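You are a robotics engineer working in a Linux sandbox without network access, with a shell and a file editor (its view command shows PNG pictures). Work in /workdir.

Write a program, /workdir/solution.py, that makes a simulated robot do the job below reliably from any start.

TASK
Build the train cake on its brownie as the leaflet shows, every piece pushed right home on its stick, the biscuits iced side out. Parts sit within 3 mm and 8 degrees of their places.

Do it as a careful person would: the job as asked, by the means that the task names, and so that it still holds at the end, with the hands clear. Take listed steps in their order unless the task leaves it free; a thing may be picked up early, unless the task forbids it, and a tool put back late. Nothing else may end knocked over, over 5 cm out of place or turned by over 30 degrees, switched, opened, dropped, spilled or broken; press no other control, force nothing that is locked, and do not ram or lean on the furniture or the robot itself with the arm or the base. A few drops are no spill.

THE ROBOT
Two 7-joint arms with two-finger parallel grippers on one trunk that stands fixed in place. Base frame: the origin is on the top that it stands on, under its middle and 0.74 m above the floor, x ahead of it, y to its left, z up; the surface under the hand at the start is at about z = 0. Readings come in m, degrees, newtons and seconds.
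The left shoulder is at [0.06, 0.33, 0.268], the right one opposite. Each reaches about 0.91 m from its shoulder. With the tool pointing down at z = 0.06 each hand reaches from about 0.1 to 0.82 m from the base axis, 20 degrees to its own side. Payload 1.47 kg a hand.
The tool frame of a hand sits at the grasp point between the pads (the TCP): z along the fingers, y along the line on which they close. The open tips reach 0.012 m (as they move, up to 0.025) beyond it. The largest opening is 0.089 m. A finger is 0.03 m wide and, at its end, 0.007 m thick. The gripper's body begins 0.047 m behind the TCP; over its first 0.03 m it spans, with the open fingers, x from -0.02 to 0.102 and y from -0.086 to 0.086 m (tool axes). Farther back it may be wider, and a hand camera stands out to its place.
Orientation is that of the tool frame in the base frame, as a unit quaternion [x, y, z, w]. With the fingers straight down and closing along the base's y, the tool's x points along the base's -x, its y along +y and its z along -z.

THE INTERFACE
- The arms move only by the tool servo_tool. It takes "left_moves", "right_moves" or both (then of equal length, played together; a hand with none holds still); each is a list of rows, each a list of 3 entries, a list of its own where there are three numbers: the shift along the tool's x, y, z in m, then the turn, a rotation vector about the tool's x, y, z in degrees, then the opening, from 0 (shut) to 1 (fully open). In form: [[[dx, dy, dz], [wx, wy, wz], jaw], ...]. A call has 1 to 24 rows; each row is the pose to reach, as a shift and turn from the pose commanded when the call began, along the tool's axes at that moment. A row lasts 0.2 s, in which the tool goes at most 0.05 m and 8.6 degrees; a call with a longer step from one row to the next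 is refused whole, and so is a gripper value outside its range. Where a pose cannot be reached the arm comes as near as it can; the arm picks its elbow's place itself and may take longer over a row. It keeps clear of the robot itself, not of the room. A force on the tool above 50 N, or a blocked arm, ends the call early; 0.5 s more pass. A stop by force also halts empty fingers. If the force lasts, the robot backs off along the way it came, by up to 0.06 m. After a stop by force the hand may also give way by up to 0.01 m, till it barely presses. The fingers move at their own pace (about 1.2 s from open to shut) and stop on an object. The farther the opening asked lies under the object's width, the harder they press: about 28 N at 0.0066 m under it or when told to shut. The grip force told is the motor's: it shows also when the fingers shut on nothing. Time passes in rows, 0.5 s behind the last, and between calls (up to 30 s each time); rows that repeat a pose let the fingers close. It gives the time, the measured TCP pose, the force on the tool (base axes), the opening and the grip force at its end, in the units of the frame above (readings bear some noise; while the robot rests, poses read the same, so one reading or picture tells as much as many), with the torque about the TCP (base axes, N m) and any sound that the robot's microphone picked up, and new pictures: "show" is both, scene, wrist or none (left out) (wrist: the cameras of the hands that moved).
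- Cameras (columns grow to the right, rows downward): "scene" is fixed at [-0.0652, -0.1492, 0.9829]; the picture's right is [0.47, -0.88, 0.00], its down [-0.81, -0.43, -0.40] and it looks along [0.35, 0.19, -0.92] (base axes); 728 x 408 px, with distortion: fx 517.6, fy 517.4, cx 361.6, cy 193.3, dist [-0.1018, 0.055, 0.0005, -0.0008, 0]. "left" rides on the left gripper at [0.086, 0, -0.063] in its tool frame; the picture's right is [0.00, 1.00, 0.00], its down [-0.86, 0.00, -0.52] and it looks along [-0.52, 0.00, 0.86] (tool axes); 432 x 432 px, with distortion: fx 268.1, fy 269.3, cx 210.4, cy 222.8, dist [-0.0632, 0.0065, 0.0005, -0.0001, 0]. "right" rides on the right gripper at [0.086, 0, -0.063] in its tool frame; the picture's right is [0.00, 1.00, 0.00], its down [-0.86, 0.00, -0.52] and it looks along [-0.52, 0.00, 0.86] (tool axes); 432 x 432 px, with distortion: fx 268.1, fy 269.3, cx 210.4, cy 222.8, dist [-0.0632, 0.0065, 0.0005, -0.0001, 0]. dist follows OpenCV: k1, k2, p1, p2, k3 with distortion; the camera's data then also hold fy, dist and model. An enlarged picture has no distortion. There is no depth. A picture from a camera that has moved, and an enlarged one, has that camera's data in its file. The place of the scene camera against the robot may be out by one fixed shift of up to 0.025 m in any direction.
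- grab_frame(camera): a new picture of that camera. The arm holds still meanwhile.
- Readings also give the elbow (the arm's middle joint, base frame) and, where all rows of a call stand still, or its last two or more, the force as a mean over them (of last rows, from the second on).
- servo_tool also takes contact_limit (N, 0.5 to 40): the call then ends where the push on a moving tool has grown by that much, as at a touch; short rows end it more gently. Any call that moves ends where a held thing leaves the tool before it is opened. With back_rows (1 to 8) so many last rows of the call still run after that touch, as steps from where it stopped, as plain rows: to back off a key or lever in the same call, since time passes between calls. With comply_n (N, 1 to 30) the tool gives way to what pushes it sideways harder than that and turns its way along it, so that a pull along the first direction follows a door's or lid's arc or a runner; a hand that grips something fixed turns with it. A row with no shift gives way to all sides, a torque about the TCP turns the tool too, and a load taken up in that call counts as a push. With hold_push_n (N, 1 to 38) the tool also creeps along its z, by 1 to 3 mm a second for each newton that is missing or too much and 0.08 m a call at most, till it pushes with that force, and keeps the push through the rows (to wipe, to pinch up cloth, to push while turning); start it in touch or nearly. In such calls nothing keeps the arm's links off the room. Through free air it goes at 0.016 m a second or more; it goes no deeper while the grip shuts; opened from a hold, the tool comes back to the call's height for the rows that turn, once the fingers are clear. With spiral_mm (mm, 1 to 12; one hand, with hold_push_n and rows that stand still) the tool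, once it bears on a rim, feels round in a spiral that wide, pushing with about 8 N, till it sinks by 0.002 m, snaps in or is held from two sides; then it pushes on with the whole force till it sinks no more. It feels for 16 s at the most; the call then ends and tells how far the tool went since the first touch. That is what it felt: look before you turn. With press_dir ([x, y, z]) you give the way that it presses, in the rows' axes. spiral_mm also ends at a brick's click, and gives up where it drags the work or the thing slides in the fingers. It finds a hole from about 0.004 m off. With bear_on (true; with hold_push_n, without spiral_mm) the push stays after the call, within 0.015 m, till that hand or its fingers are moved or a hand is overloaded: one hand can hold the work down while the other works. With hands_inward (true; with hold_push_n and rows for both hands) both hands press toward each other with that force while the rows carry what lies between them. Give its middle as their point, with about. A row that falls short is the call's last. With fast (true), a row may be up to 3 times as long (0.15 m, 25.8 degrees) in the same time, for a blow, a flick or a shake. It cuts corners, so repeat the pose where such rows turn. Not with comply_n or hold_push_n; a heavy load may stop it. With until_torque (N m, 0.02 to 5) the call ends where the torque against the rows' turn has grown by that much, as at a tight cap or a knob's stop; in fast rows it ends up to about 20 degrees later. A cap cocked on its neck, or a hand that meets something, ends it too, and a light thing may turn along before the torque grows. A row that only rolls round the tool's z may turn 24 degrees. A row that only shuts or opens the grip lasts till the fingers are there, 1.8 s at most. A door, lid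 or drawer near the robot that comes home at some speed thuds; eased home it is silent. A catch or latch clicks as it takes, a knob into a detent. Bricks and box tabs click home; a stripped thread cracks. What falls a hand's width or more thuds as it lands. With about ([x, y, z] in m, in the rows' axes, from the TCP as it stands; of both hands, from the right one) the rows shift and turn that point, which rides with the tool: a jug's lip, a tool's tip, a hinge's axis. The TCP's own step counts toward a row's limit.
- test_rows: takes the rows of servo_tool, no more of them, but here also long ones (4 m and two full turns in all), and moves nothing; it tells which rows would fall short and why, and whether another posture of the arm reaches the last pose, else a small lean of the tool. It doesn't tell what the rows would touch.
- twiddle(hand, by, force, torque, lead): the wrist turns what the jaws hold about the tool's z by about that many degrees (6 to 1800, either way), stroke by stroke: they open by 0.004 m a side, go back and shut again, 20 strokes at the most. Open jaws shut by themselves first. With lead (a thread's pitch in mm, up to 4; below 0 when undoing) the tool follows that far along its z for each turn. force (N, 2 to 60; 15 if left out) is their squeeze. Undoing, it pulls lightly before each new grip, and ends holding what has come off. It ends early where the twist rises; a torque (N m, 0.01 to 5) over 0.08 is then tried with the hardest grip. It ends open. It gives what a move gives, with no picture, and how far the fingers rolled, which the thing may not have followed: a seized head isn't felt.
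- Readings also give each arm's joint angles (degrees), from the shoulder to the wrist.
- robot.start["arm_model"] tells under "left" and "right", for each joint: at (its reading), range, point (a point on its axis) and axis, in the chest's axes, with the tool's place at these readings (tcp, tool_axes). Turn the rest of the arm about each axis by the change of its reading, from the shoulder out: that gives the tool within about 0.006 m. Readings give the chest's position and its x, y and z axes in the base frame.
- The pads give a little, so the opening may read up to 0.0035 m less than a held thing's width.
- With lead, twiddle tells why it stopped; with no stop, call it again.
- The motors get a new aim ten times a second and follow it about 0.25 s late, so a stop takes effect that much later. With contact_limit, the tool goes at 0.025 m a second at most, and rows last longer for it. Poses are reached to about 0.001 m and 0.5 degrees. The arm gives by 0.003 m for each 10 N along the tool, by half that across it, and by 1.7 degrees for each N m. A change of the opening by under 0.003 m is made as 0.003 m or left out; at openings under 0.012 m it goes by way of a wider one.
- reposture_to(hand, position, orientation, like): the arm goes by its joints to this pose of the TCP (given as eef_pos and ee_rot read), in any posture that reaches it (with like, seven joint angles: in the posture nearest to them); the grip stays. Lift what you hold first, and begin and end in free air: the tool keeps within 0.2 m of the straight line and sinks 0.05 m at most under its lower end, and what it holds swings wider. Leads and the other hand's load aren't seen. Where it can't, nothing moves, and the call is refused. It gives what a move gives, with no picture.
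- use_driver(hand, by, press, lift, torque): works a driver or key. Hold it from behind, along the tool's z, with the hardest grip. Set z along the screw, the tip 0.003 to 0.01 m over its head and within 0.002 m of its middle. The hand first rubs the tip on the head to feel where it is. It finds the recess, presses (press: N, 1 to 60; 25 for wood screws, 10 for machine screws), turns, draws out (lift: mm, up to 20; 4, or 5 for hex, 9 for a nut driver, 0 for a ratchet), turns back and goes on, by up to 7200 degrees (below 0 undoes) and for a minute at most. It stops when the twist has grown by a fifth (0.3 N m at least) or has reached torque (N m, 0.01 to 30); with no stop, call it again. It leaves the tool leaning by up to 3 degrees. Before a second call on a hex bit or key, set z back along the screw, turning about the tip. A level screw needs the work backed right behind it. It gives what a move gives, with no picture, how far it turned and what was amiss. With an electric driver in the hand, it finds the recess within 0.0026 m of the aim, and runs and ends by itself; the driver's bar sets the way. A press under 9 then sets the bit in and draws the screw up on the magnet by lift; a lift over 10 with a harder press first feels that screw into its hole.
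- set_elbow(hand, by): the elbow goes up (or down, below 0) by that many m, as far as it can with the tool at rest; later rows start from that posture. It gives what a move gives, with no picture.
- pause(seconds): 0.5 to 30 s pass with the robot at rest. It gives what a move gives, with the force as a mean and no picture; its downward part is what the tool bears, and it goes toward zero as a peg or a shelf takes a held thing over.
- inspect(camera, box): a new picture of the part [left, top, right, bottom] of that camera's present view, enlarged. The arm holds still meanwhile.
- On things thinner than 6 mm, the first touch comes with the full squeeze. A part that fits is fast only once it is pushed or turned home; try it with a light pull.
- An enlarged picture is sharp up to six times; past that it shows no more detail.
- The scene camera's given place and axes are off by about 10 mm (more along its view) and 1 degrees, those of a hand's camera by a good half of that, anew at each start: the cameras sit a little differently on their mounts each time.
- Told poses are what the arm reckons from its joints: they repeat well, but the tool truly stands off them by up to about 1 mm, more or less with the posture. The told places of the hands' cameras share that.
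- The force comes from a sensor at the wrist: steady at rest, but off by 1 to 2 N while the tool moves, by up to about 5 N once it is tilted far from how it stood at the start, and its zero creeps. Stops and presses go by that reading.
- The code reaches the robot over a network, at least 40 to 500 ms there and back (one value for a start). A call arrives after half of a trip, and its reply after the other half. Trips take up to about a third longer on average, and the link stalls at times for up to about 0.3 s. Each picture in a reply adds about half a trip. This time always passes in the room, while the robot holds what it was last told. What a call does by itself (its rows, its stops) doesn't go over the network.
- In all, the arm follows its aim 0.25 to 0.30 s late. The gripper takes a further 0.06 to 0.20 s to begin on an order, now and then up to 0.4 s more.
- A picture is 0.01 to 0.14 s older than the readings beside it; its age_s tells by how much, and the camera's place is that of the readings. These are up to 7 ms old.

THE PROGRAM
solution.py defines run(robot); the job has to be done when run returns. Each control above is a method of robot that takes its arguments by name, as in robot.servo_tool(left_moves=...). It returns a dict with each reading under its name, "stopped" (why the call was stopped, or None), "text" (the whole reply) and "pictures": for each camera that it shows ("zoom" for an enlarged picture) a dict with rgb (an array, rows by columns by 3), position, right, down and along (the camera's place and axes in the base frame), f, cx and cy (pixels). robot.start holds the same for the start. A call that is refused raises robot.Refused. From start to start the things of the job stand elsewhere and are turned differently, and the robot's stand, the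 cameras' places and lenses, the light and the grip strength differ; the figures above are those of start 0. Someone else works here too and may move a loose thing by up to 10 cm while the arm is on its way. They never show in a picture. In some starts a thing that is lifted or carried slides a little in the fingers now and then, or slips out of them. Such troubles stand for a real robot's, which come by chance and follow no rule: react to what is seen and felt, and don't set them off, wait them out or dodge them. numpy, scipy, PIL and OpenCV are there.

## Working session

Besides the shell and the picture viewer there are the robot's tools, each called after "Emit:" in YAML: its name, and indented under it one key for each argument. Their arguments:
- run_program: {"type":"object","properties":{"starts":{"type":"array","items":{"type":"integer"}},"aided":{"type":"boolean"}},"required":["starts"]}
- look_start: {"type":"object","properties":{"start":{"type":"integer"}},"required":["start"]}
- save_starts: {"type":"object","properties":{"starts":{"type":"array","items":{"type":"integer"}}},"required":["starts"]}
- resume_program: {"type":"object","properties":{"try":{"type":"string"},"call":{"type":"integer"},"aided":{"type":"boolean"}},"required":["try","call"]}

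Start 0 reads:
time: 0.0
left_eef_pos: [0.4536, 0.0915, 0.2669]
left_ee_rot: [0.001, 1.0, 0.0, 0.0]
left_contact_force: [0.0, 0.0, 0.0]
left_wrist_torque: [0.0, 0.0, 0.0]
left_opening: 0.0888
left_grasp_force: 0.0
left_joint angles: [27.0, -3.1, 4.1, 114.0, 0.2, 69.1, -149.0]
left_elbow: [0.091, 0.3098, 0.5632]
right_eef_pos: [0.3945, -0.2409, 0.272]
right_ee_rot: [0.0, 1.0, 0.001, 0.0]
right_contact_force: [0.0, 0.0, 0.0]
right_wrist_torque: [0.0, 0.0, 0.0]
right_opening: 0.0888
right_grasp_force: 0.1
right_joint angles: [75.0, -40.9, -46.4, 132.5, -28.7, 79.7, -137.9]
right_elbow: [0.0542, -0.4989, 0.5131]
chest position: [0.0001, -0.0, 0.2679]
chest axes: [[1.0, -0.0002, 0.0], [0.0002, 1.0, 0.0], [0.0, 0.0, 1.0]]
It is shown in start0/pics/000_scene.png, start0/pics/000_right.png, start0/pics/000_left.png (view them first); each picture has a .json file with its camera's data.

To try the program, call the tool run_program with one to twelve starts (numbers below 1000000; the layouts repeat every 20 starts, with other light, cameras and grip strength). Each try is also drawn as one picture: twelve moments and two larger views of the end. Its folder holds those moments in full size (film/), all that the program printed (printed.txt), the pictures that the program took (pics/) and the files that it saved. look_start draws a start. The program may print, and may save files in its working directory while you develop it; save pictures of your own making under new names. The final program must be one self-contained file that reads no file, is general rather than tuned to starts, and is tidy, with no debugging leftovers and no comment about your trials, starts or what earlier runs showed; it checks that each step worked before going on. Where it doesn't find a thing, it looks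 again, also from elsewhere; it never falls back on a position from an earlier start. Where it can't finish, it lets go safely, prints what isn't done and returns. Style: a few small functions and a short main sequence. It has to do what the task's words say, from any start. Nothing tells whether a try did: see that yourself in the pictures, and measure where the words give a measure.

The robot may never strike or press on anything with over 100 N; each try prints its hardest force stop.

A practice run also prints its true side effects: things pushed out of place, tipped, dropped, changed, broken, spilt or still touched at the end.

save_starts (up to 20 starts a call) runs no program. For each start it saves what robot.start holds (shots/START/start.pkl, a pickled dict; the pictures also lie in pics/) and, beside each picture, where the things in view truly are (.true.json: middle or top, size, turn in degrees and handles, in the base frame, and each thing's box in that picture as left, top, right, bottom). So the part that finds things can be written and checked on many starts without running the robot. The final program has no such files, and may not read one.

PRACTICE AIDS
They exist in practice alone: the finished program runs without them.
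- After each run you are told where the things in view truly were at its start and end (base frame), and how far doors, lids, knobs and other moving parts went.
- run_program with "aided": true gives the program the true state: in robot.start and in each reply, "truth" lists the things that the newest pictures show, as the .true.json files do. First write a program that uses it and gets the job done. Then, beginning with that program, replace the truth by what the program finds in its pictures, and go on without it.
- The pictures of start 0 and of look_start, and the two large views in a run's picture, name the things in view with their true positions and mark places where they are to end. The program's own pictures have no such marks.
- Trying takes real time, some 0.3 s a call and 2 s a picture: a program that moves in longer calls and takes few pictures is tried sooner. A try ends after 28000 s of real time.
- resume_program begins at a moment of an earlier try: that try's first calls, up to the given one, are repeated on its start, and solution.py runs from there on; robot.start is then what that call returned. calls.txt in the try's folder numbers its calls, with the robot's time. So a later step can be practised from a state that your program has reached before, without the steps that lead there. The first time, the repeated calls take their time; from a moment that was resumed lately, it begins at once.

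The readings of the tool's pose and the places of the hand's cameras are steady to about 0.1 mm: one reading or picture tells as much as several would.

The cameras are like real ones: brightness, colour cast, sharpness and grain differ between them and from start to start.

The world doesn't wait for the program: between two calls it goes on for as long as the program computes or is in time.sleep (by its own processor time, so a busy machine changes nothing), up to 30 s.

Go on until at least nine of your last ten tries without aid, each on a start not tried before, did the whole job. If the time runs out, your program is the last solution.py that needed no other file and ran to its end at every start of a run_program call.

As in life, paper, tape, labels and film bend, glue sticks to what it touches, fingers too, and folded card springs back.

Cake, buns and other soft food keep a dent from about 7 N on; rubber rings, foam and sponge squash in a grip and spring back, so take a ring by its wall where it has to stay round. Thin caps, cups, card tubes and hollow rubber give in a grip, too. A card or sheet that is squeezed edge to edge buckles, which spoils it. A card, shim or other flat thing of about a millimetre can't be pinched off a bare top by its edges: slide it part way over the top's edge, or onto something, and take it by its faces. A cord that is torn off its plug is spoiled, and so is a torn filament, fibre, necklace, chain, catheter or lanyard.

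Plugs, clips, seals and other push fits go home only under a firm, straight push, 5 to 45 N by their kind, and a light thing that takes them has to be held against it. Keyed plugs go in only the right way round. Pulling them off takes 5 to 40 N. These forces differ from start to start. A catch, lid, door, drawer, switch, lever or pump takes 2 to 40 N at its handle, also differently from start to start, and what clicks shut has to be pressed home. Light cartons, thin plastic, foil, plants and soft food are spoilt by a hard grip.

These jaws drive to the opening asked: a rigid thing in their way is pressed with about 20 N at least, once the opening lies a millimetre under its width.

```bash
cd /workdir; ls -laR . | head -50; cat start0/pics/*.json
```

```text
.:
total 16
drwxr-xr-x  4 agent agent 4096 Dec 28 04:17 .
drwxr-xr-x 22 root  root  4096 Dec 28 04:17 ..
drwxr-xr-x  2 agent agent 4096 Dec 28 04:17 pics
drwxr-xr-x  3 agent agent 4096 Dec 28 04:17 start0

./pics:
total 8
drwxr-xr-x 2 agent agent 4096 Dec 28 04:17 .
drwxr-xr-x 4 agent agent 4096 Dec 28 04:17 ..

./start0:
total 12
drwxr-xr-x 3 agent agent 4096 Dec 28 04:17 .
drwxr-xr-x 4 agent agent 4096 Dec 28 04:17 ..
drwxr-xr-x 2 agent agent 4096 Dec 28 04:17 pics

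./start0/pics:
total 964
drwxr-xr-x 2 agent agent   4096 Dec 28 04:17 .
drwxr-xr-x 3 agent agent   4096 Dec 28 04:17 ..
-rw-r--r-- 1 agent agent    269 Jan  1  1970 000_left.json
-rw-r--r-- 1 agent agent 294304 Jan  1  1970 000_left.png
-rw-r--r-- 1 agent agent    276 Jan  1  1970 000_right.json
-rw-r--r-- 1 agent agent 260869 Jan  1  1970 000_right.png
-rw-r--r-- 1 agent agent    278 Jan  1  1970 000_scene.json
-rw-r--r-- 1 agent agent 407035 Jan  1  1970 000_scene.png
{"position": [0.3669, 0.0907, 0.3308], "right": [0.0003, 1.0, 0.0], "down": [0.8565, -0.0002, 0.5162], "along": [0.5162, -0.0, -0.8565], "f": 268.1, "cx": 210.4, "cy": 222.8, "fy": 269.3, "dist": [-0.0632, 0.0065, 0.0005, -0.0001, 0], "model": "radial", "age_s": 0.097}{"position": [0.3074, -0.2414, 0.3349], "right": [-0.0006, 1.0, 0.0013], "down": [0.8569, -0.0002, 0.5156], "along": [0.5156, 0.0014, -0.8569], "f": 268.1, "cx": 210.4, "cy": 222.8, "fy": 269.3, "dist": [-0.0632, 0.0065, 0.0005, -0.0001, 0], "model": "radial", "age_s": 0.106}{"position": [-0.0652, -0.1492, 0.9829], "right": [0.4684, -0.8835, 0.0], "down": [-0.8111, -0.4301, -0.3963], "along": [0.3502, 0.1857, -0.9181], "f": 517.6, "cx": 361.6, "cy": 193.3, "fy": 517.4, "dist": [-0.1018, 0.055, 0.0005, -0.0008, 0], "model": "radial", "age_s": 0.106}
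```

View /workdir/start0/pics/000_scene.png

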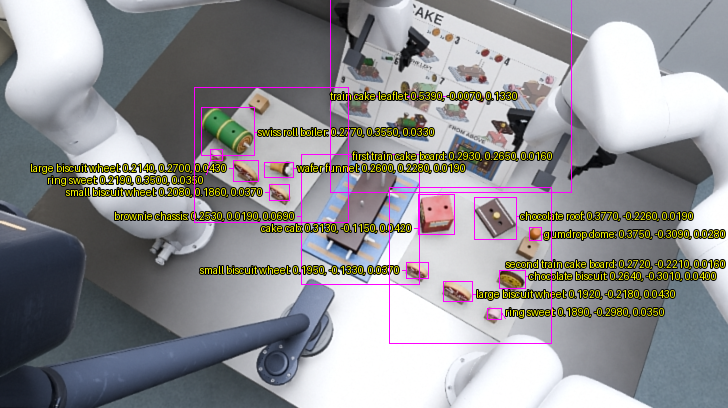

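View /workdir/start0/pics/000_left.png

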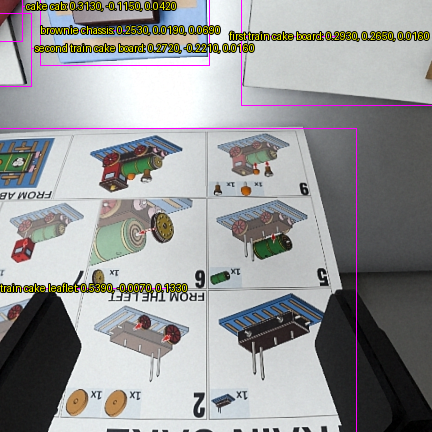

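View /workdir/start0/pics/000_right.png

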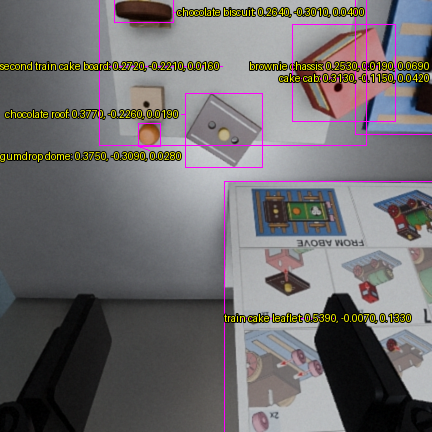

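Emit:
save_starts:
  starts: [0,1,2,3,4,5,6,7,8,9,10,11,12,13,14,15,16,17,18,19]

```text
shots/0: start.pkl, pics/000_scene.true.json, pics/000_right.true.json, pics/000_left.true.json
shots/1: start.pkl, pics/000_scene.true.json, pics/000_right.true.json, pics/000_left.true.json
shots/2: start.pkl, pics/000_scene.true.json, pics/000_right.true.json, pics/000_left.true.json
shots/3: start.pkl, pics/000_scene.true.json, pics/000_right.true.json, pics/000_left.true.json
shots/4: start.pkl, pics/000_scene.true.json, pics/000_right.true.json, pics/000_left.true.json
shots/5: start.pkl, pics/000_scene.true.json, pics/000_right.true.json, pics/000_left.true.json
shots/6: start.pkl, pics/000_scene.true.json, pics/000_right.true.json, pics/000_left.true.json
shots/7: start.pkl, pics/000_scene.true.json, pics/000_right.true.json, pics/000_left.true.json
shots/8: start.pkl, pics/000_scene.true.json, pics/000_right.true.json, pics/000_left.true.json
shots/9: start.pkl, pics/000_scene.true.json, pics/000_right.true.json, pics/000_left.true.json
shots/10: start.pkl, pics/000_scene.true.json, pics/000_right.true.json, pics/000_left.true.json
shots/11: start.pkl, pics/000_scene.true.json, pics/000_right.true.json, pics/000_left.true.json
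shots/12: start.pkl, pics/000_scene.true.json, pics/000_right.true.json, pics/000_left.true.json
shots/13: start.pkl, pics/000_scene.true.json, pics/000_right.true.json, pics/000_left.true.json
shots/14: start.pkl, pics/000_scene.true.json, pics/000_right.true.json, pics/000_left.true.json
shots/15: start.pkl, pics/000_scene.true.json, pics/000_right.true.json, pics/000_left.true.json
shots/16: start.pkl, pics/000_scene.true.json, pics/000_right.true.json, pics/000_left.true.json
shots/17: start.pkl, pics/000_scene.true.json, pics/000_right.true.json, pics/000_left.true.json
shots/18: start.pkl, pics/000_scene.true.json, pics/000_right.true.json, pics/000_left.true.json
shots/19: start.pkl, pics/000_scene.true.json, pics/000_right.true.json, pics/000_left.true.json
```

```bash
cd /workdir; ls -R shots | head -30; cat shots/0/pics/*scene.true.json; nproc; free -g; python -V; pip list 2>/dev/null
```

```text
shots:
0
1
10
11
12
13
14
15
16
17
18
19
2
3
4
5
6
7
8
9

shots/0:
pics
start.pkl

shots/0/pics:
000_left.json
000_left.png
000_left.true.json
{"time_s": 0.0, "things": [{"name": "brownie chassis", "centre": [0.253, 0.019, 0.069], "size": [0.15, 0.24, 0.137], "yaw": -89.0, "tilt": 0, "foot_top_z": [0.0, 0.137], "box": [301, 154, 419, 284]}, {"name": "small biscuit wheel", "centre": [0.208, 0.186, 0.037], "size": [0.042, 0.042, 0.01], "yaw": -94.0, "tilt": 90, "foot_top_z": [0.016, 0.059], "box": [269, 184, 289, 200]}, {"name": "large biscuit wheel", "centre": [0.214, 0.27, 0.043], "size": [0.054, 0.054, 0.01], "yaw": -94.0, "tilt": 90, "foot_top_z": [0.016, 0.07], "box": [233, 160, 258, 181]}, {"name": "ring sweet", "centre": [0.219, 0.35, 0.035], "size": [0.021, 0.021, 0.013], "yaw": -94.0, "tilt": 90, "foot_top_z": [0.024, 0.045], "box": [210, 149, 222, 160]}, {"name":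 "small biscuit wheel", "centre": [0.195, -0.133, 0.037], "size": [0.042, 0.042, 0.01], "yaw": -92.0, "tilt": 90, "foot_top_z": [0.016, 0.059], "box": [406, 262, 428, 278]}, {"name": "large biscuit wheel", "centre": [0.192, -0.218, 0.043], "size": [0.054, 0.054, 0.01], "yaw": -92.0, "tilt": 90, "foot_top_z": [0.016, 0.07], "box": [443, 281, 472, 301]}, {"name": "ring sweet", "centre": [0.189, -0.298, 0.035], "size": [0.021, 0.021, 0.013], "yaw": -92.0, "tilt": 90, "foot_top_z": [0.024, 0.045], "box": [487, 308, 501, 319]}, {"name": "swiss roll boiler", "centre": [0.277, 0.355, 0.033], "size": [0.054, 0.12, 0.05], "yaw": -10.0, "tilt": 0, "foot_top_z": [0.008, 0.059], "box": [201, 107, 254, 155]}, {"name": "chocolate biscuit", "centre": [0.264, -0.301, 0.04], "size": [0.048, 0.048, 0.009], "yaw": -92.0, "tilt": 90, "foot_top_z": [0.016, 0.064], "box": [499, 270, 525, 288]}, {"name": "cake cab", "centre": [0.313, -0.115, 0.042], "size": [0.056, 0.052, 0.068], "yaw": 125.0, "tilt": 0, "foot_top_z": [0.008, 0.076], "box": [418, 194, 454, 234]}, {"name": "chocolate roof", "centre": [0.377, -0.226, 0.019], "size": [0.07, 0.056, 0.022], "yaw": 58.0, "tilt": 0, "foot_top_z": [0.008, 0.03], "box": [474, 197, 516, 239]}, {"name": "wafer funnel", "centre": [0.26, 0.228, 0.019], "size": [0.032, 0.032, 0.06], "yaw": 11.0, "tilt": 78, "foot_top_z": [-0.005, 0.043], "box": [264, 162, 293, 177]}, {"name": "gumdrop dome", "centre": [0.375, -0.309, 0.028], "size": [0.023, 0.023, 0.04], "yaw": 13.0, "tilt": 0, "foot_top_z": [0.008, 0.048], "box": [529, 227, 541, 240]}, {"name": "train cake leaflet", "centre": [0.539, -0.007, 0.133], "size": [0.42, 0.193, 0.265], "yaw": -90.0, "tilt": 0, "foot_top_z": [0.0, 0.265], "box": [330, -1, 571, 192]}, {"name": "second train cake board", "centre": [0.272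, -0.221, 0.016], "size": [0.25, 0.23, 0.032], "yaw": -92.0, "tilt": 0, "foot_top_z": [0.0, 0.032], "box": [389, 187, 551, 343]}, {"name": "first train cake board", "centre": [0.293, 0.265, 0.016], "size": [0.25, 0.23, 0.032], "yaw": -94.0, "tilt": 0, "foot_top_z": [0.0, 0.032], "box": [194, 87, 348, 222]}]}2
               total        used        free      shared  buff/cache   available
Mem:               3           0           3           0           0           3
Swap:              0           0           0
Python 3.13.15
```

```bash
cd /workdir; python -c "
import pickle,numpy as np,scipy,cv2,PIL
print(np.__version__,scipy.__version__,cv2.__version__,PIL.__version__)
s=pickle.load(open('shots/0/start.pkl','rb'))
for k,v in s.items():
    if k=='pictures':
        for c,p in v.items(): print(c,{a:(b.shape if a=='rgb' else b) for a,b in p.items()})
    else: print(k,':',v)
"
python - <<'E'
import json
for s in range(20):
    t=json.load(open(f'shots/{s}/pics/000_scene.true.json'))
    print('--',s)
    for o in t['things']: print('  ',o['name'],o['centre'],o['size'],o['yaw'],o['tilt'],o['foot_top_z'])
    if s>=5: break
E
python -c "import matplotlib" ; python -c "import torch"; python -c "import sklearn"; which gcc g++
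```

```text
2.3.5 1.16.1 4.12.0 12.3.0
stopped : None
text : time: 0.0
left_eef_pos: [0.4536, 0.0915, 0.2669]
left_ee_rot: [0.001, 1.0, 0.0, 0.0]
left_contact_force: [0.0, 0.0, 0.0]
left_wrist_torque: [0.0, 0.0, 0.0]
left_opening: 0.0888
left_grasp_force: 0.0
left_joint angles: [27.0, -3.1, 4.1, 114.0, 0.2, 69.1, -149.0]
left_elbow: [0.091, 0.3098, 0.5632]
right_eef_pos: [0.3945, -0.2409, 0.272]
right_ee_rot: [0.0, 1.0, 0.001, 0.0]
right_contact_force: [0.0, 0.0, 0.0]
right_wrist_torque: [0.0, 0.0, 0.0]
right_opening: 0.0888
right_grasp_force: 0.1
right_joint angles: [75.0, -40.9, -46.4, 132.5, -28.7, 79.7, -137.9]
right_elbow: [0.0542, -0.4989, 0.5131]
chest position: [0.0001, -0.0, 0.2679]
chest axes: [[1.0, -0.0002, 0.0], [0.0002, 1.0, 0.0], [0.0, 0.0, 1.0]]
time : 0.0
left_eef_pos : [0.4536, 0.0915, 0.2669]
left_ee_rot : [0.001, 1.0, 0.0, 0.0]
left_contact_force : [0.0, 0.0, 0.0]
left_wrist_torque : [0.0, 0.0, 0.0]
left_opening : 0.0888
left_grasp_force : 0.0
left_joint angles : [27.0, -3.1, 4.1, 114.0, 0.2, 69.1, -149.0]
left_elbow : [0.091, 0.3098, 0.5632]
right_eef_pos : [0.3945, -0.2409, 0.272]
right_ee_rot : [0.0, 1.0, 0.001, 0.0]
right_contact_force : [0.0, 0.0, 0.0]
right_wrist_torque : [0.0, 0.0, 0.0]
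right_opening : 0.0888
right_grasp_force : 0.1
right_joint angles : [75.0, -40.9, -46.4, 132.5, -28.7, 79.7, -137.9]
right_elbow : [0.0542, -0.4989, 0.5131]
chest position : [0.0001, -0.0, 0.2679]
chest axes : [[1.0, -0.0002, 0.0], [0.0002, 1.0, 0.0], [0.0, 0.0, 1.0]]
scene {'position': array([-0.0652, -0.1492,  0.9829]), 'right': array([ 0.4684, -0.8835,  0.    ]), 'down': array([-0.8111, -0.4301, -0.3963]), 'along': array([ 0.3502,  0.1857, -0.9181]), 'f': 517.6, 'cx': 361.6, 'cy': 193.3, 'fy': 517.4, 'dist': array([-0.1018,  0.055 ,  0.0005, -0.0008,  0.    ]), 'model': 'radial', 'age_s': 0.106, 'rgb': (408, 728, 3)}
right {'position': array([ 0.3074, -0.2414,  0.3349]), 'right': array([-6.0e-04,  1.0e+00,  1.3e-03]), 'down': array([ 8.569e-01, -2.000e-04,  5.156e-01]), 'along': array([ 0.5156,  0.0014, -0.8569]), 'f': 268.1, 'cx': 210.4, 'cy': 222.8, 'fy': 269.3, 'dist': array([-0.0632,  0.0065,  0.0005, -0.0001,  0.    ]), 'model': 'radial', 'age_s': 0.106, 'rgb': (432, 432, 3)}
left {'position': array([0.3669, 0.0907, 0.3308]), 'right': array([3.e-04, 1.e+00, 0.e+00]), 'down': array([ 8.565e-01, -2.000e-04,  5.162e-01]), 'along': array([ 0.5162, -0.    , -0.8565]), 'f': 268.1, 'cx': 210.4, 'cy': 222.8, 'fy': 269.3, 'dist': array([-0.0632,  0.0065,  0.0005, -0.0001,  0.    ]), 'model': 'radial', 'age_s': 0.097, 'rgb': (432, 432, 3)}
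arm_model : {'left': {'at': [27.01, -3.11, 4.12, 113.98, 0.23, 69.13, -149.0], 'range': [[-175.0, 175.0], [-116.0, 118.0], [-175.0, 175.0], [-3.0, 181.0], [-175.0, 175.0], [-95.0, 178.0], [-175.0, 175.0]], 'point': [[0.06, 0.33, 0.0], [0.06, 0.33, 0.0], [0.0458, 0.3372, 0.2926], [0.0907, 0.3101, 0.2954], [0.3884, 0.1306, 0.2458], [0.3884, 0.1306, 0.2458], [0.4535, 0.0914, 0.1488]], 'axis': [[0.0, 0.0, -1.0], [0.4541, 0.891, 0.0], [0.0484, -0.0246, -0.9985], [0.5168, 0.8561, 0.0039], [-0.8006, 0.4817, 0.3563], [0.5156, 0.8568, 0.0001], [-0.0001, -0.0001, 1.0]], 'slides': [False, False, False, False, False, False, False], 'tcp': [0.4535, 0.0915, -0.001], 'tool_axes': [[-1.0, 0.0007, -0.0001], [0.0007, 1.0, 0.0001], [0.0001, 0.0001, -1.0]]}, 'right': {'at': [75.0, -40.87, -46.42, 132.52, -28.72, 79.7, -137.91], 'range': [[-175.0, 175.0], [-116.0, 118.0], [-175.0, 175.0], [-3.0, 181.0], [-175.0, 175.0], [-95.0, 178.0], [-175.0, 175.0]], 'point': [[0.06, -0.33, 0.0], [0.06, -0.33, 0.0], [0.0104, -0.5152, 0.2216], [0.0542, -0.4986, 0.2453], [0.3381, -0.2921, 0.2509], [0.3381, -0.2921, 0.2509], [0.3944, -0.241, 0.1539]], 'axis': [[0.0, 0.0, 1.0], [-0.9659, 0.2588, 0.0], [-0.1694, -0.632, 0.7562], [-0.5241, 0.7076, 0.474], [0.7296, 0.6601, -0.1786], [-0.6707, 0.7417, 0.0014], [-0.0007, 0.0012, -1.0]], 'slides': [False, False, False, False, False, False, False], 'tcp': [0.3943, -0.2408, 0.0041], 'tool_axes': [[-1.0, -0.0005, 0.0007], [-0.0005, 1.0, 0.0012], [-0.0007, 0.0012, -1.0]]}}
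-- 0
   brownie chassis [0.253, 0.019, 0.069] [0.15, 0.24, 0.137] -89.0 0 [0.0, 0.137]
   small biscuit wheel [0.208, 0.186, 0.037] [0.042, 0.042, 0.01] -94.0 90 [0.016, 0.059]
   large biscuit wheel [0.214, 0.27, 0.043] [0.054, 0.054, 0.01] -94.0 90 [0.016, 0.07]
   ring sweet [0.219, 0.35, 0.035] [0.021, 0.021, 0.013] -94.0 90 [0.024, 0.045]
   small biscuit wheel [0.195, -0.133, 0.037] [0.042, 0.042, 0.01] -92.0 90 [0.016, 0.059]
   large biscuit wheel [0.192, -0.218, 0.043] [0.054, 0.054, 0.01] -92.0 90 [0.016, 0.07]
   ring sweet [0.189, -0.298, 0.035] [0.021, 0.021, 0.013] -92.0 90 [0.024, 0.045]
   swiss roll boiler [0.277, 0.355, 0.033] [0.054, 0.12, 0.05] -10.0 0 [0.008, 0.059]
   chocolate biscuit [0.264, -0.301, 0.04] [0.048, 0.048, 0.009] -92.0 90 [0.016, 0.064]
   cake cab [0.313, -0.115, 0.042] [0.056, 0.052, 0.068] 125.0 0 [0.008, 0.076]
   chocolate roof [0.377, -0.226, 0.019] [0.07, 0.056, 0.022] 58.0 0 [0.008, 0.03]
   wafer funnel [0.26, 0.228, 0.019] [0.032, 0.032, 0.06] 11.0 78 [-0.005, 0.043]
   gumdrop dome [0.375, -0.309, 0.028] [0.023, 0.023, 0.04] 13.0 0 [0.008, 0.048]
   train cake leaflet [0.539, -0.007, 0.133] [0.42, 0.193, 0.265] -90.0 0 [0.0, 0.265]
   second train cake board [0.272, -0.221, 0.016] [0.25, 0.23, 0.032] -92.0 0 [0.0, 0.032]
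   first train cake board [0.293, 0.265, 0.016] [0.25, 0.23, 0.032] -94.0 0 [0.0, 0.032]
-- 1
   brownie chassis [0.313, -0.066, 0.069] [0.15, 0.24, 0.137] -90.0 0 [0.0, 0.137]
   small biscuit wheel [0.267, 0.082, 0.037] [0.042, 0.042, 0.01] -83.0 90 [0.016, 0.059]
   large biscuit wheel [0.258, 0.166, 0.043] [0.054, 0.054, 0.01] -83.0 90 [0.016, 0.07]
   ring sweet [0.249, 0.246, 0.035] [0.021, 0.021, 0.013] -83.0 90 [0.024, 0.045]
   small biscuit wheel [0.245, -0.23, 0.037] [0.042, 0.042, 0.01] -90.0 90 [0.016, 0.059]
   large biscuit wheel [0.245, -0.315, 0.043] [0.054, 0.054, 0.01] -90.0 90 [0.016, 0.07]
   ring sweet [0.245, -0.395, 0.035] [0.021, 0.021, 0.013] -90.0 90 [0.024, 0.045]
   swiss roll boiler [0.382, 0.102, 0.033] [0.054, 0.12, 0.05] 150.0 0 [0.008, 0.059]
   chocolate biscuit [0.32, -0.395, 0.04] [0.048, 0.048, 0.009] -90.0 90 [0.016, 0.064]
   cake cab [0.311, -0.203, 0.042] [0.056, 0.052, 0.068] 61.0 0 [0.008, 0.076]
   chocolate roof [0.438, -0.268, 0.019] [0.07, 0.056, 0.022] 67.0 0 [0.008, 0.03]
   wafer funnel [0.358, 0.229, 0.019] [0.032, 0.032, 0.06] -117.0 78 [-0.005, 0.043]
   gumdrop dome [0.292, -0.27, 0.028] [0.023, 0.023, 0.04] -39.0 0 [0.008, 0.048]
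   train cake leaflet [0.598, 0.017, 0.133] [0.42, 0.193, 0.265] -88.0 0 [0.0, 0.265]
   first train cake board [0.337, 0.175, 0.016] [0.25, 0.23, 0.032] -83.0 0 [0.0, 0.032]
   second train cake board [0.325, -0.315, 0.016] [0.25, 0.23, 0.032] -90.0 0 [0.0, 0.032]
-- 2
   brownie chassis [0.304, -0.028, 0.069] [0.15, 0.24, 0.137] -88.0 0 [0.0, 0.137]
   small biscuit wheel [0.245, 0.13, 0.037] [0.042, 0.042, 0.01] -90.0 90 [0.016, 0.059]
   large biscuit wheel [0.245, 0.215, 0.043] [0.054, 0.054, 0.01] -90.0 90 [0.016, 0.07]
   ring sweet [0.245, 0.295, 0.035] [0.021, 0.021, 0.013] -90.0 90 [0.024, 0.045]
   small biscuit wheel [0.245, -0.18, 0.037] [0.042, 0.042, 0.01] -90.0 90 [0.016, 0.059]
   large biscuit wheel [0.245, -0.265, 0.043] [0.054, 0.054, 0.01] -90.0 90 [0.016, 0.07]
   ring sweet [0.245, -0.345, 0.035] [0.021, 0.021, 0.013] -90.0 90 [0.024, 0.045]
   swiss roll boiler [0.433, 0.141, 0.033] [0.054, 0.12, 0.05] 83.0 0 [0.008, 0.059]
   chocolate biscuit [0.32, -0.345, 0.04] [0.048, 0.048, 0.009] -90.0 90 [0.016, 0.064]
   cake cab [0.328, -0.163, 0.042] [0.056, 0.052, 0.068] 100.0 0 [0.008, 0.076]
   chocolate roof [0.424, -0.193, 0.019] [0.07, 0.056, 0.022] 36.0 0 [0.008, 0.03]
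   wafer funnel [0.317, 0.319, 0.019] [0.032, 0.032, 0.06] -14.0 78 [-0.004, 0.042]
   gumdrop dome [0.302, -0.29, 0.028] [0.023, 0.023, 0.04] 112.0 0 [0.008, 0.048]
   train cake leaflet [0.605, -0.025, 0.133] [0.42, 0.193, 0.265] -90.0 0 [0.0, 0.265]
   second train cake board [0.325, -0.265, 0.016] [0.25, 0.23, 0.032] -90.0 0 [0.0, 0.032]
   first train cake board [0.325, 0.215, 0.016] [0.25, 0.23, 0.032] -90.0 0 [0.0, 0.032]
-- 3
   brownie chassis [0.235, 0.028, 0.069] [0.15, 0.24, 0.137] 96.0 0 [0.0, 0.137]
   small biscuit wheel [0.245, 0.18, 0.037] [0.042, 0.042, 0.01] -90.0 90 [0.016, 0.059]
   large biscuit wheel [0.245, 0.265, 0.043] [0.054, 0.054, 0.01] -90.0 90 [0.016, 0.07]
   ring sweet [0.245, 0.345, 0.035] [0.021, 0.021, 0.013] -90.0 90 [0.024, 0.045]
   small biscuit wheel [0.248, -0.15, 0.037] [0.042, 0.042, 0.01] -85.0 90 [0.016, 0.059]
   large biscuit wheel [0.255, -0.235, 0.043] [0.054, 0.054, 0.01] -85.0 90 [0.016, 0.07]
   ring sweet [0.261, -0.315, 0.035] [0.021, 0.021, 0.013] -85.0 90 [0.024, 0.045]
   swiss roll boiler [0.34, 0.162, 0.033] [0.054, 0.12, 0.05] -93.0 0 [0.008, 0.059]
   chocolate biscuit [0.336, -0.309, 0.04] [0.048, 0.048, 0.009] -85.0 90 [0.016, 0.064]
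   cake cab [0.339, -0.116, 0.042] [0.056, 0.052, 0.068] 77.0 0 [0.008, 0.076]
   chocolate roof [0.354, -0.232, 0.019] [0.07, 0.056, 0.022] 24.0 0 [0.008, 0.03]
   wafer funnel [0.295, 0.304, 0.019] [0.032, 0.032, 0.06] 40.0 78 [-0.007, 0.045]
   gumdrop dome [0.432, -0.275, 0.028] [0.023, 0.023, 0.04] -1.0 0 [0.008, 0.048]
   train cake leaflet [0.601, 0.039, 0.133] [0.42, 0.193, 0.265] -92.0 0 [0.0, 0.265]
   second train cake board [0.335, -0.229, 0.016] [0.25, 0.23, 0.032] -85.0 0 [0.0, 0.032]
   first train cake board [0.325, 0.265, 0.016] [0.25, 0.23, 0.032] -90.0 0 [0.0, 0.032]
-- 4
   brownie chassis [0.304, -0.015, 0.069] [0.15, 0.24, 0.137] -89.0 0 [0.0, 0.137]
   small biscuit wheel [0.251, 0.134, 0.037] [0.042, 0.042, 0.01] -74.0 90 [0.016, 0.059]
   large biscuit wheel [0.227, 0.216, 0.043] [0.054, 0.054, 0.01] -74.0 90 [0.016, 0.07]
   small biscuit wheel [0.24, -0.177, 0.037] [0.042, 0.042, 0.01] -91.0 90 [0.016, 0.059]
   large biscuit wheel [0.239, -0.262, 0.043] [0.054, 0.054, 0.01] -91.0 90 [0.016, 0.07]
   ring sweet [0.238, -0.342, 0.035] [0.021, 0.021, 0.013] -91.0 90 [0.024, 0.045]
   swiss roll boiler [0.403, 0.246, 0.033] [0.054, 0.12, 0.05] 10.0 0 [0.008, 0.059]
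   chocolate biscuit [0.313, -0.343, 0.04] [0.048, 0.048, 0.009] -91.0 90 [0.016, 0.064]
   cake cab [0.344, -0.156, 0.042] [0.056, 0.052, 0.068] -37.0 0 [0.008, 0.076]
   chocolate roof [0.414, -0.277, 0.019] [0.07, 0.056, 0.022] 102.0 0 [0.008, 0.03]
   wafer funnel [0.346, 0.17, 0.019] [0.032, 0.032, 0.06] -107.0 78 [-0.008, 0.046]
   gumdrop dome [0.323, -0.29, 0.028] [0.023, 0.023, 0.04] 79.0 0 [0.008, 0.048]
   train cake leaflet [0.587, -0.073, 0.133] [0.42, 0.193, 0.265] -92.0 0 [0.0, 0.265]
   second train cake board [0.319, -0.263, 0.016] [0.25, 0.23, 0.032] -91.0 0 [0.0, 0.032]
   first train cake board [0.304, 0.238, 0.016] [0.25, 0.23, 0.032] -74.0 0 [0.0, 0.032]
-- 5
   brownie chassis [0.321, -0.004, 0.069] [0.15, 0.24, 0.137] -91.0 0 [0.0, 0.137]
   small biscuit wheel [0.254, 0.136, 0.037] [0.042, 0.042, 0.01] -84.0 90 [0.016, 0.059]
   large biscuit wheel [0.245, 0.22, 0.043] [0.054, 0.054, 0.01] -84.0 90 [0.016, 0.07]
   ring sweet [0.236, 0.3, 0.035] [0.021, 0.021, 0.013] -84.0 90 [0.024, 0.045]
   small biscuit wheel [0.245, -0.18, 0.037] [0.042, 0.042, 0.01] -90.0 90 [0.016, 0.059]
   large biscuit wheel [0.245, -0.265, 0.043] [0.054, 0.054, 0.01] -90.0 90 [0.016, 0.07]
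   ring sweet [0.245, -0.345, 0.035] [0.021, 0.021, 0.013] -90.0 90 [0.024, 0.045]
   swiss roll boiler [0.297, 0.236, 0.033] [0.054, 0.12, 0.05] 14.0 0 [0.008, 0.059]
   chocolate biscuit [0.32, -0.345, 0.04] [0.048, 0.048, 0.009] -90.0 90 [0.016, 0.064]
   cake cab [0.328, -0.184, 0.042] [0.056, 0.052, 0.068] 116.0 0 [0.008, 0.076]
   chocolate roof [0.439, -0.151, 0.019] [0.07, 0.056, 0.022] -167.0 0 [0.008, 0.03]
   wafer funnel [0.351, 0.138, 0.019] [0.032, 0.032, 0.06] 66.0 79 [-0.005, 0.043]
   gumdrop dome [0.507, -0.358, 0.011] [0.023, 0.023, 0.04] 114.0 93 [-0.003, 0.025]
   train cake leaflet [0.605, -0.025, 0.133] [0.42, 0.193, 0.265] -90.0 0 [0.0, 0.265]
   second train cake board [0.325, -0.265, 0.016] [0.25, 0.23, 0.032] -90.0 0 [0.0, 0.032]
   first train cake board [0.324, 0.229, 0.016] [0.25, 0.23, 0.032] -84.0 0 [0.0, 0.032]Traceback (most recent call last):
  File "<string>", line 1, in <module>
    import matplotlib
ModuleNotFoundError: No module named 'matplotlib'
Traceback (most recent call last):
  File "<string>", line 1, in <module>
    import torch
ModuleNotFoundError: No module named 'torch'
Traceback (most recent call last):
  File "<string>", line 1, in <module>
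    import sklearn
ModuleNotFoundError: No module named 'sklearn'
which: no gcc in (/usr/local/sbin:/usr/local/bin:/usr/sbin:/usr/bin:/sbin:/bin)
which: no g++ in (/usr/local/sbin:/usr/local/bin:/usr/sbin:/usr/bin:/sbin:/bin)
```

```bash
cd /workdir; mkdir -p v; python - <<'E'
from PIL import Image
for k in range(0,20,6):
    W=Image.new('RGB',(728*2,408*3))
    for i in range(6):
        if k+i<20:
            W.paste(Image.open(f'shots/{k+i}/pics/000_scene.png'),((i%2)*728,(i//2)*408))
    W.save(f'v/scenes{k}.png')
E
```

```text
(no output)
```

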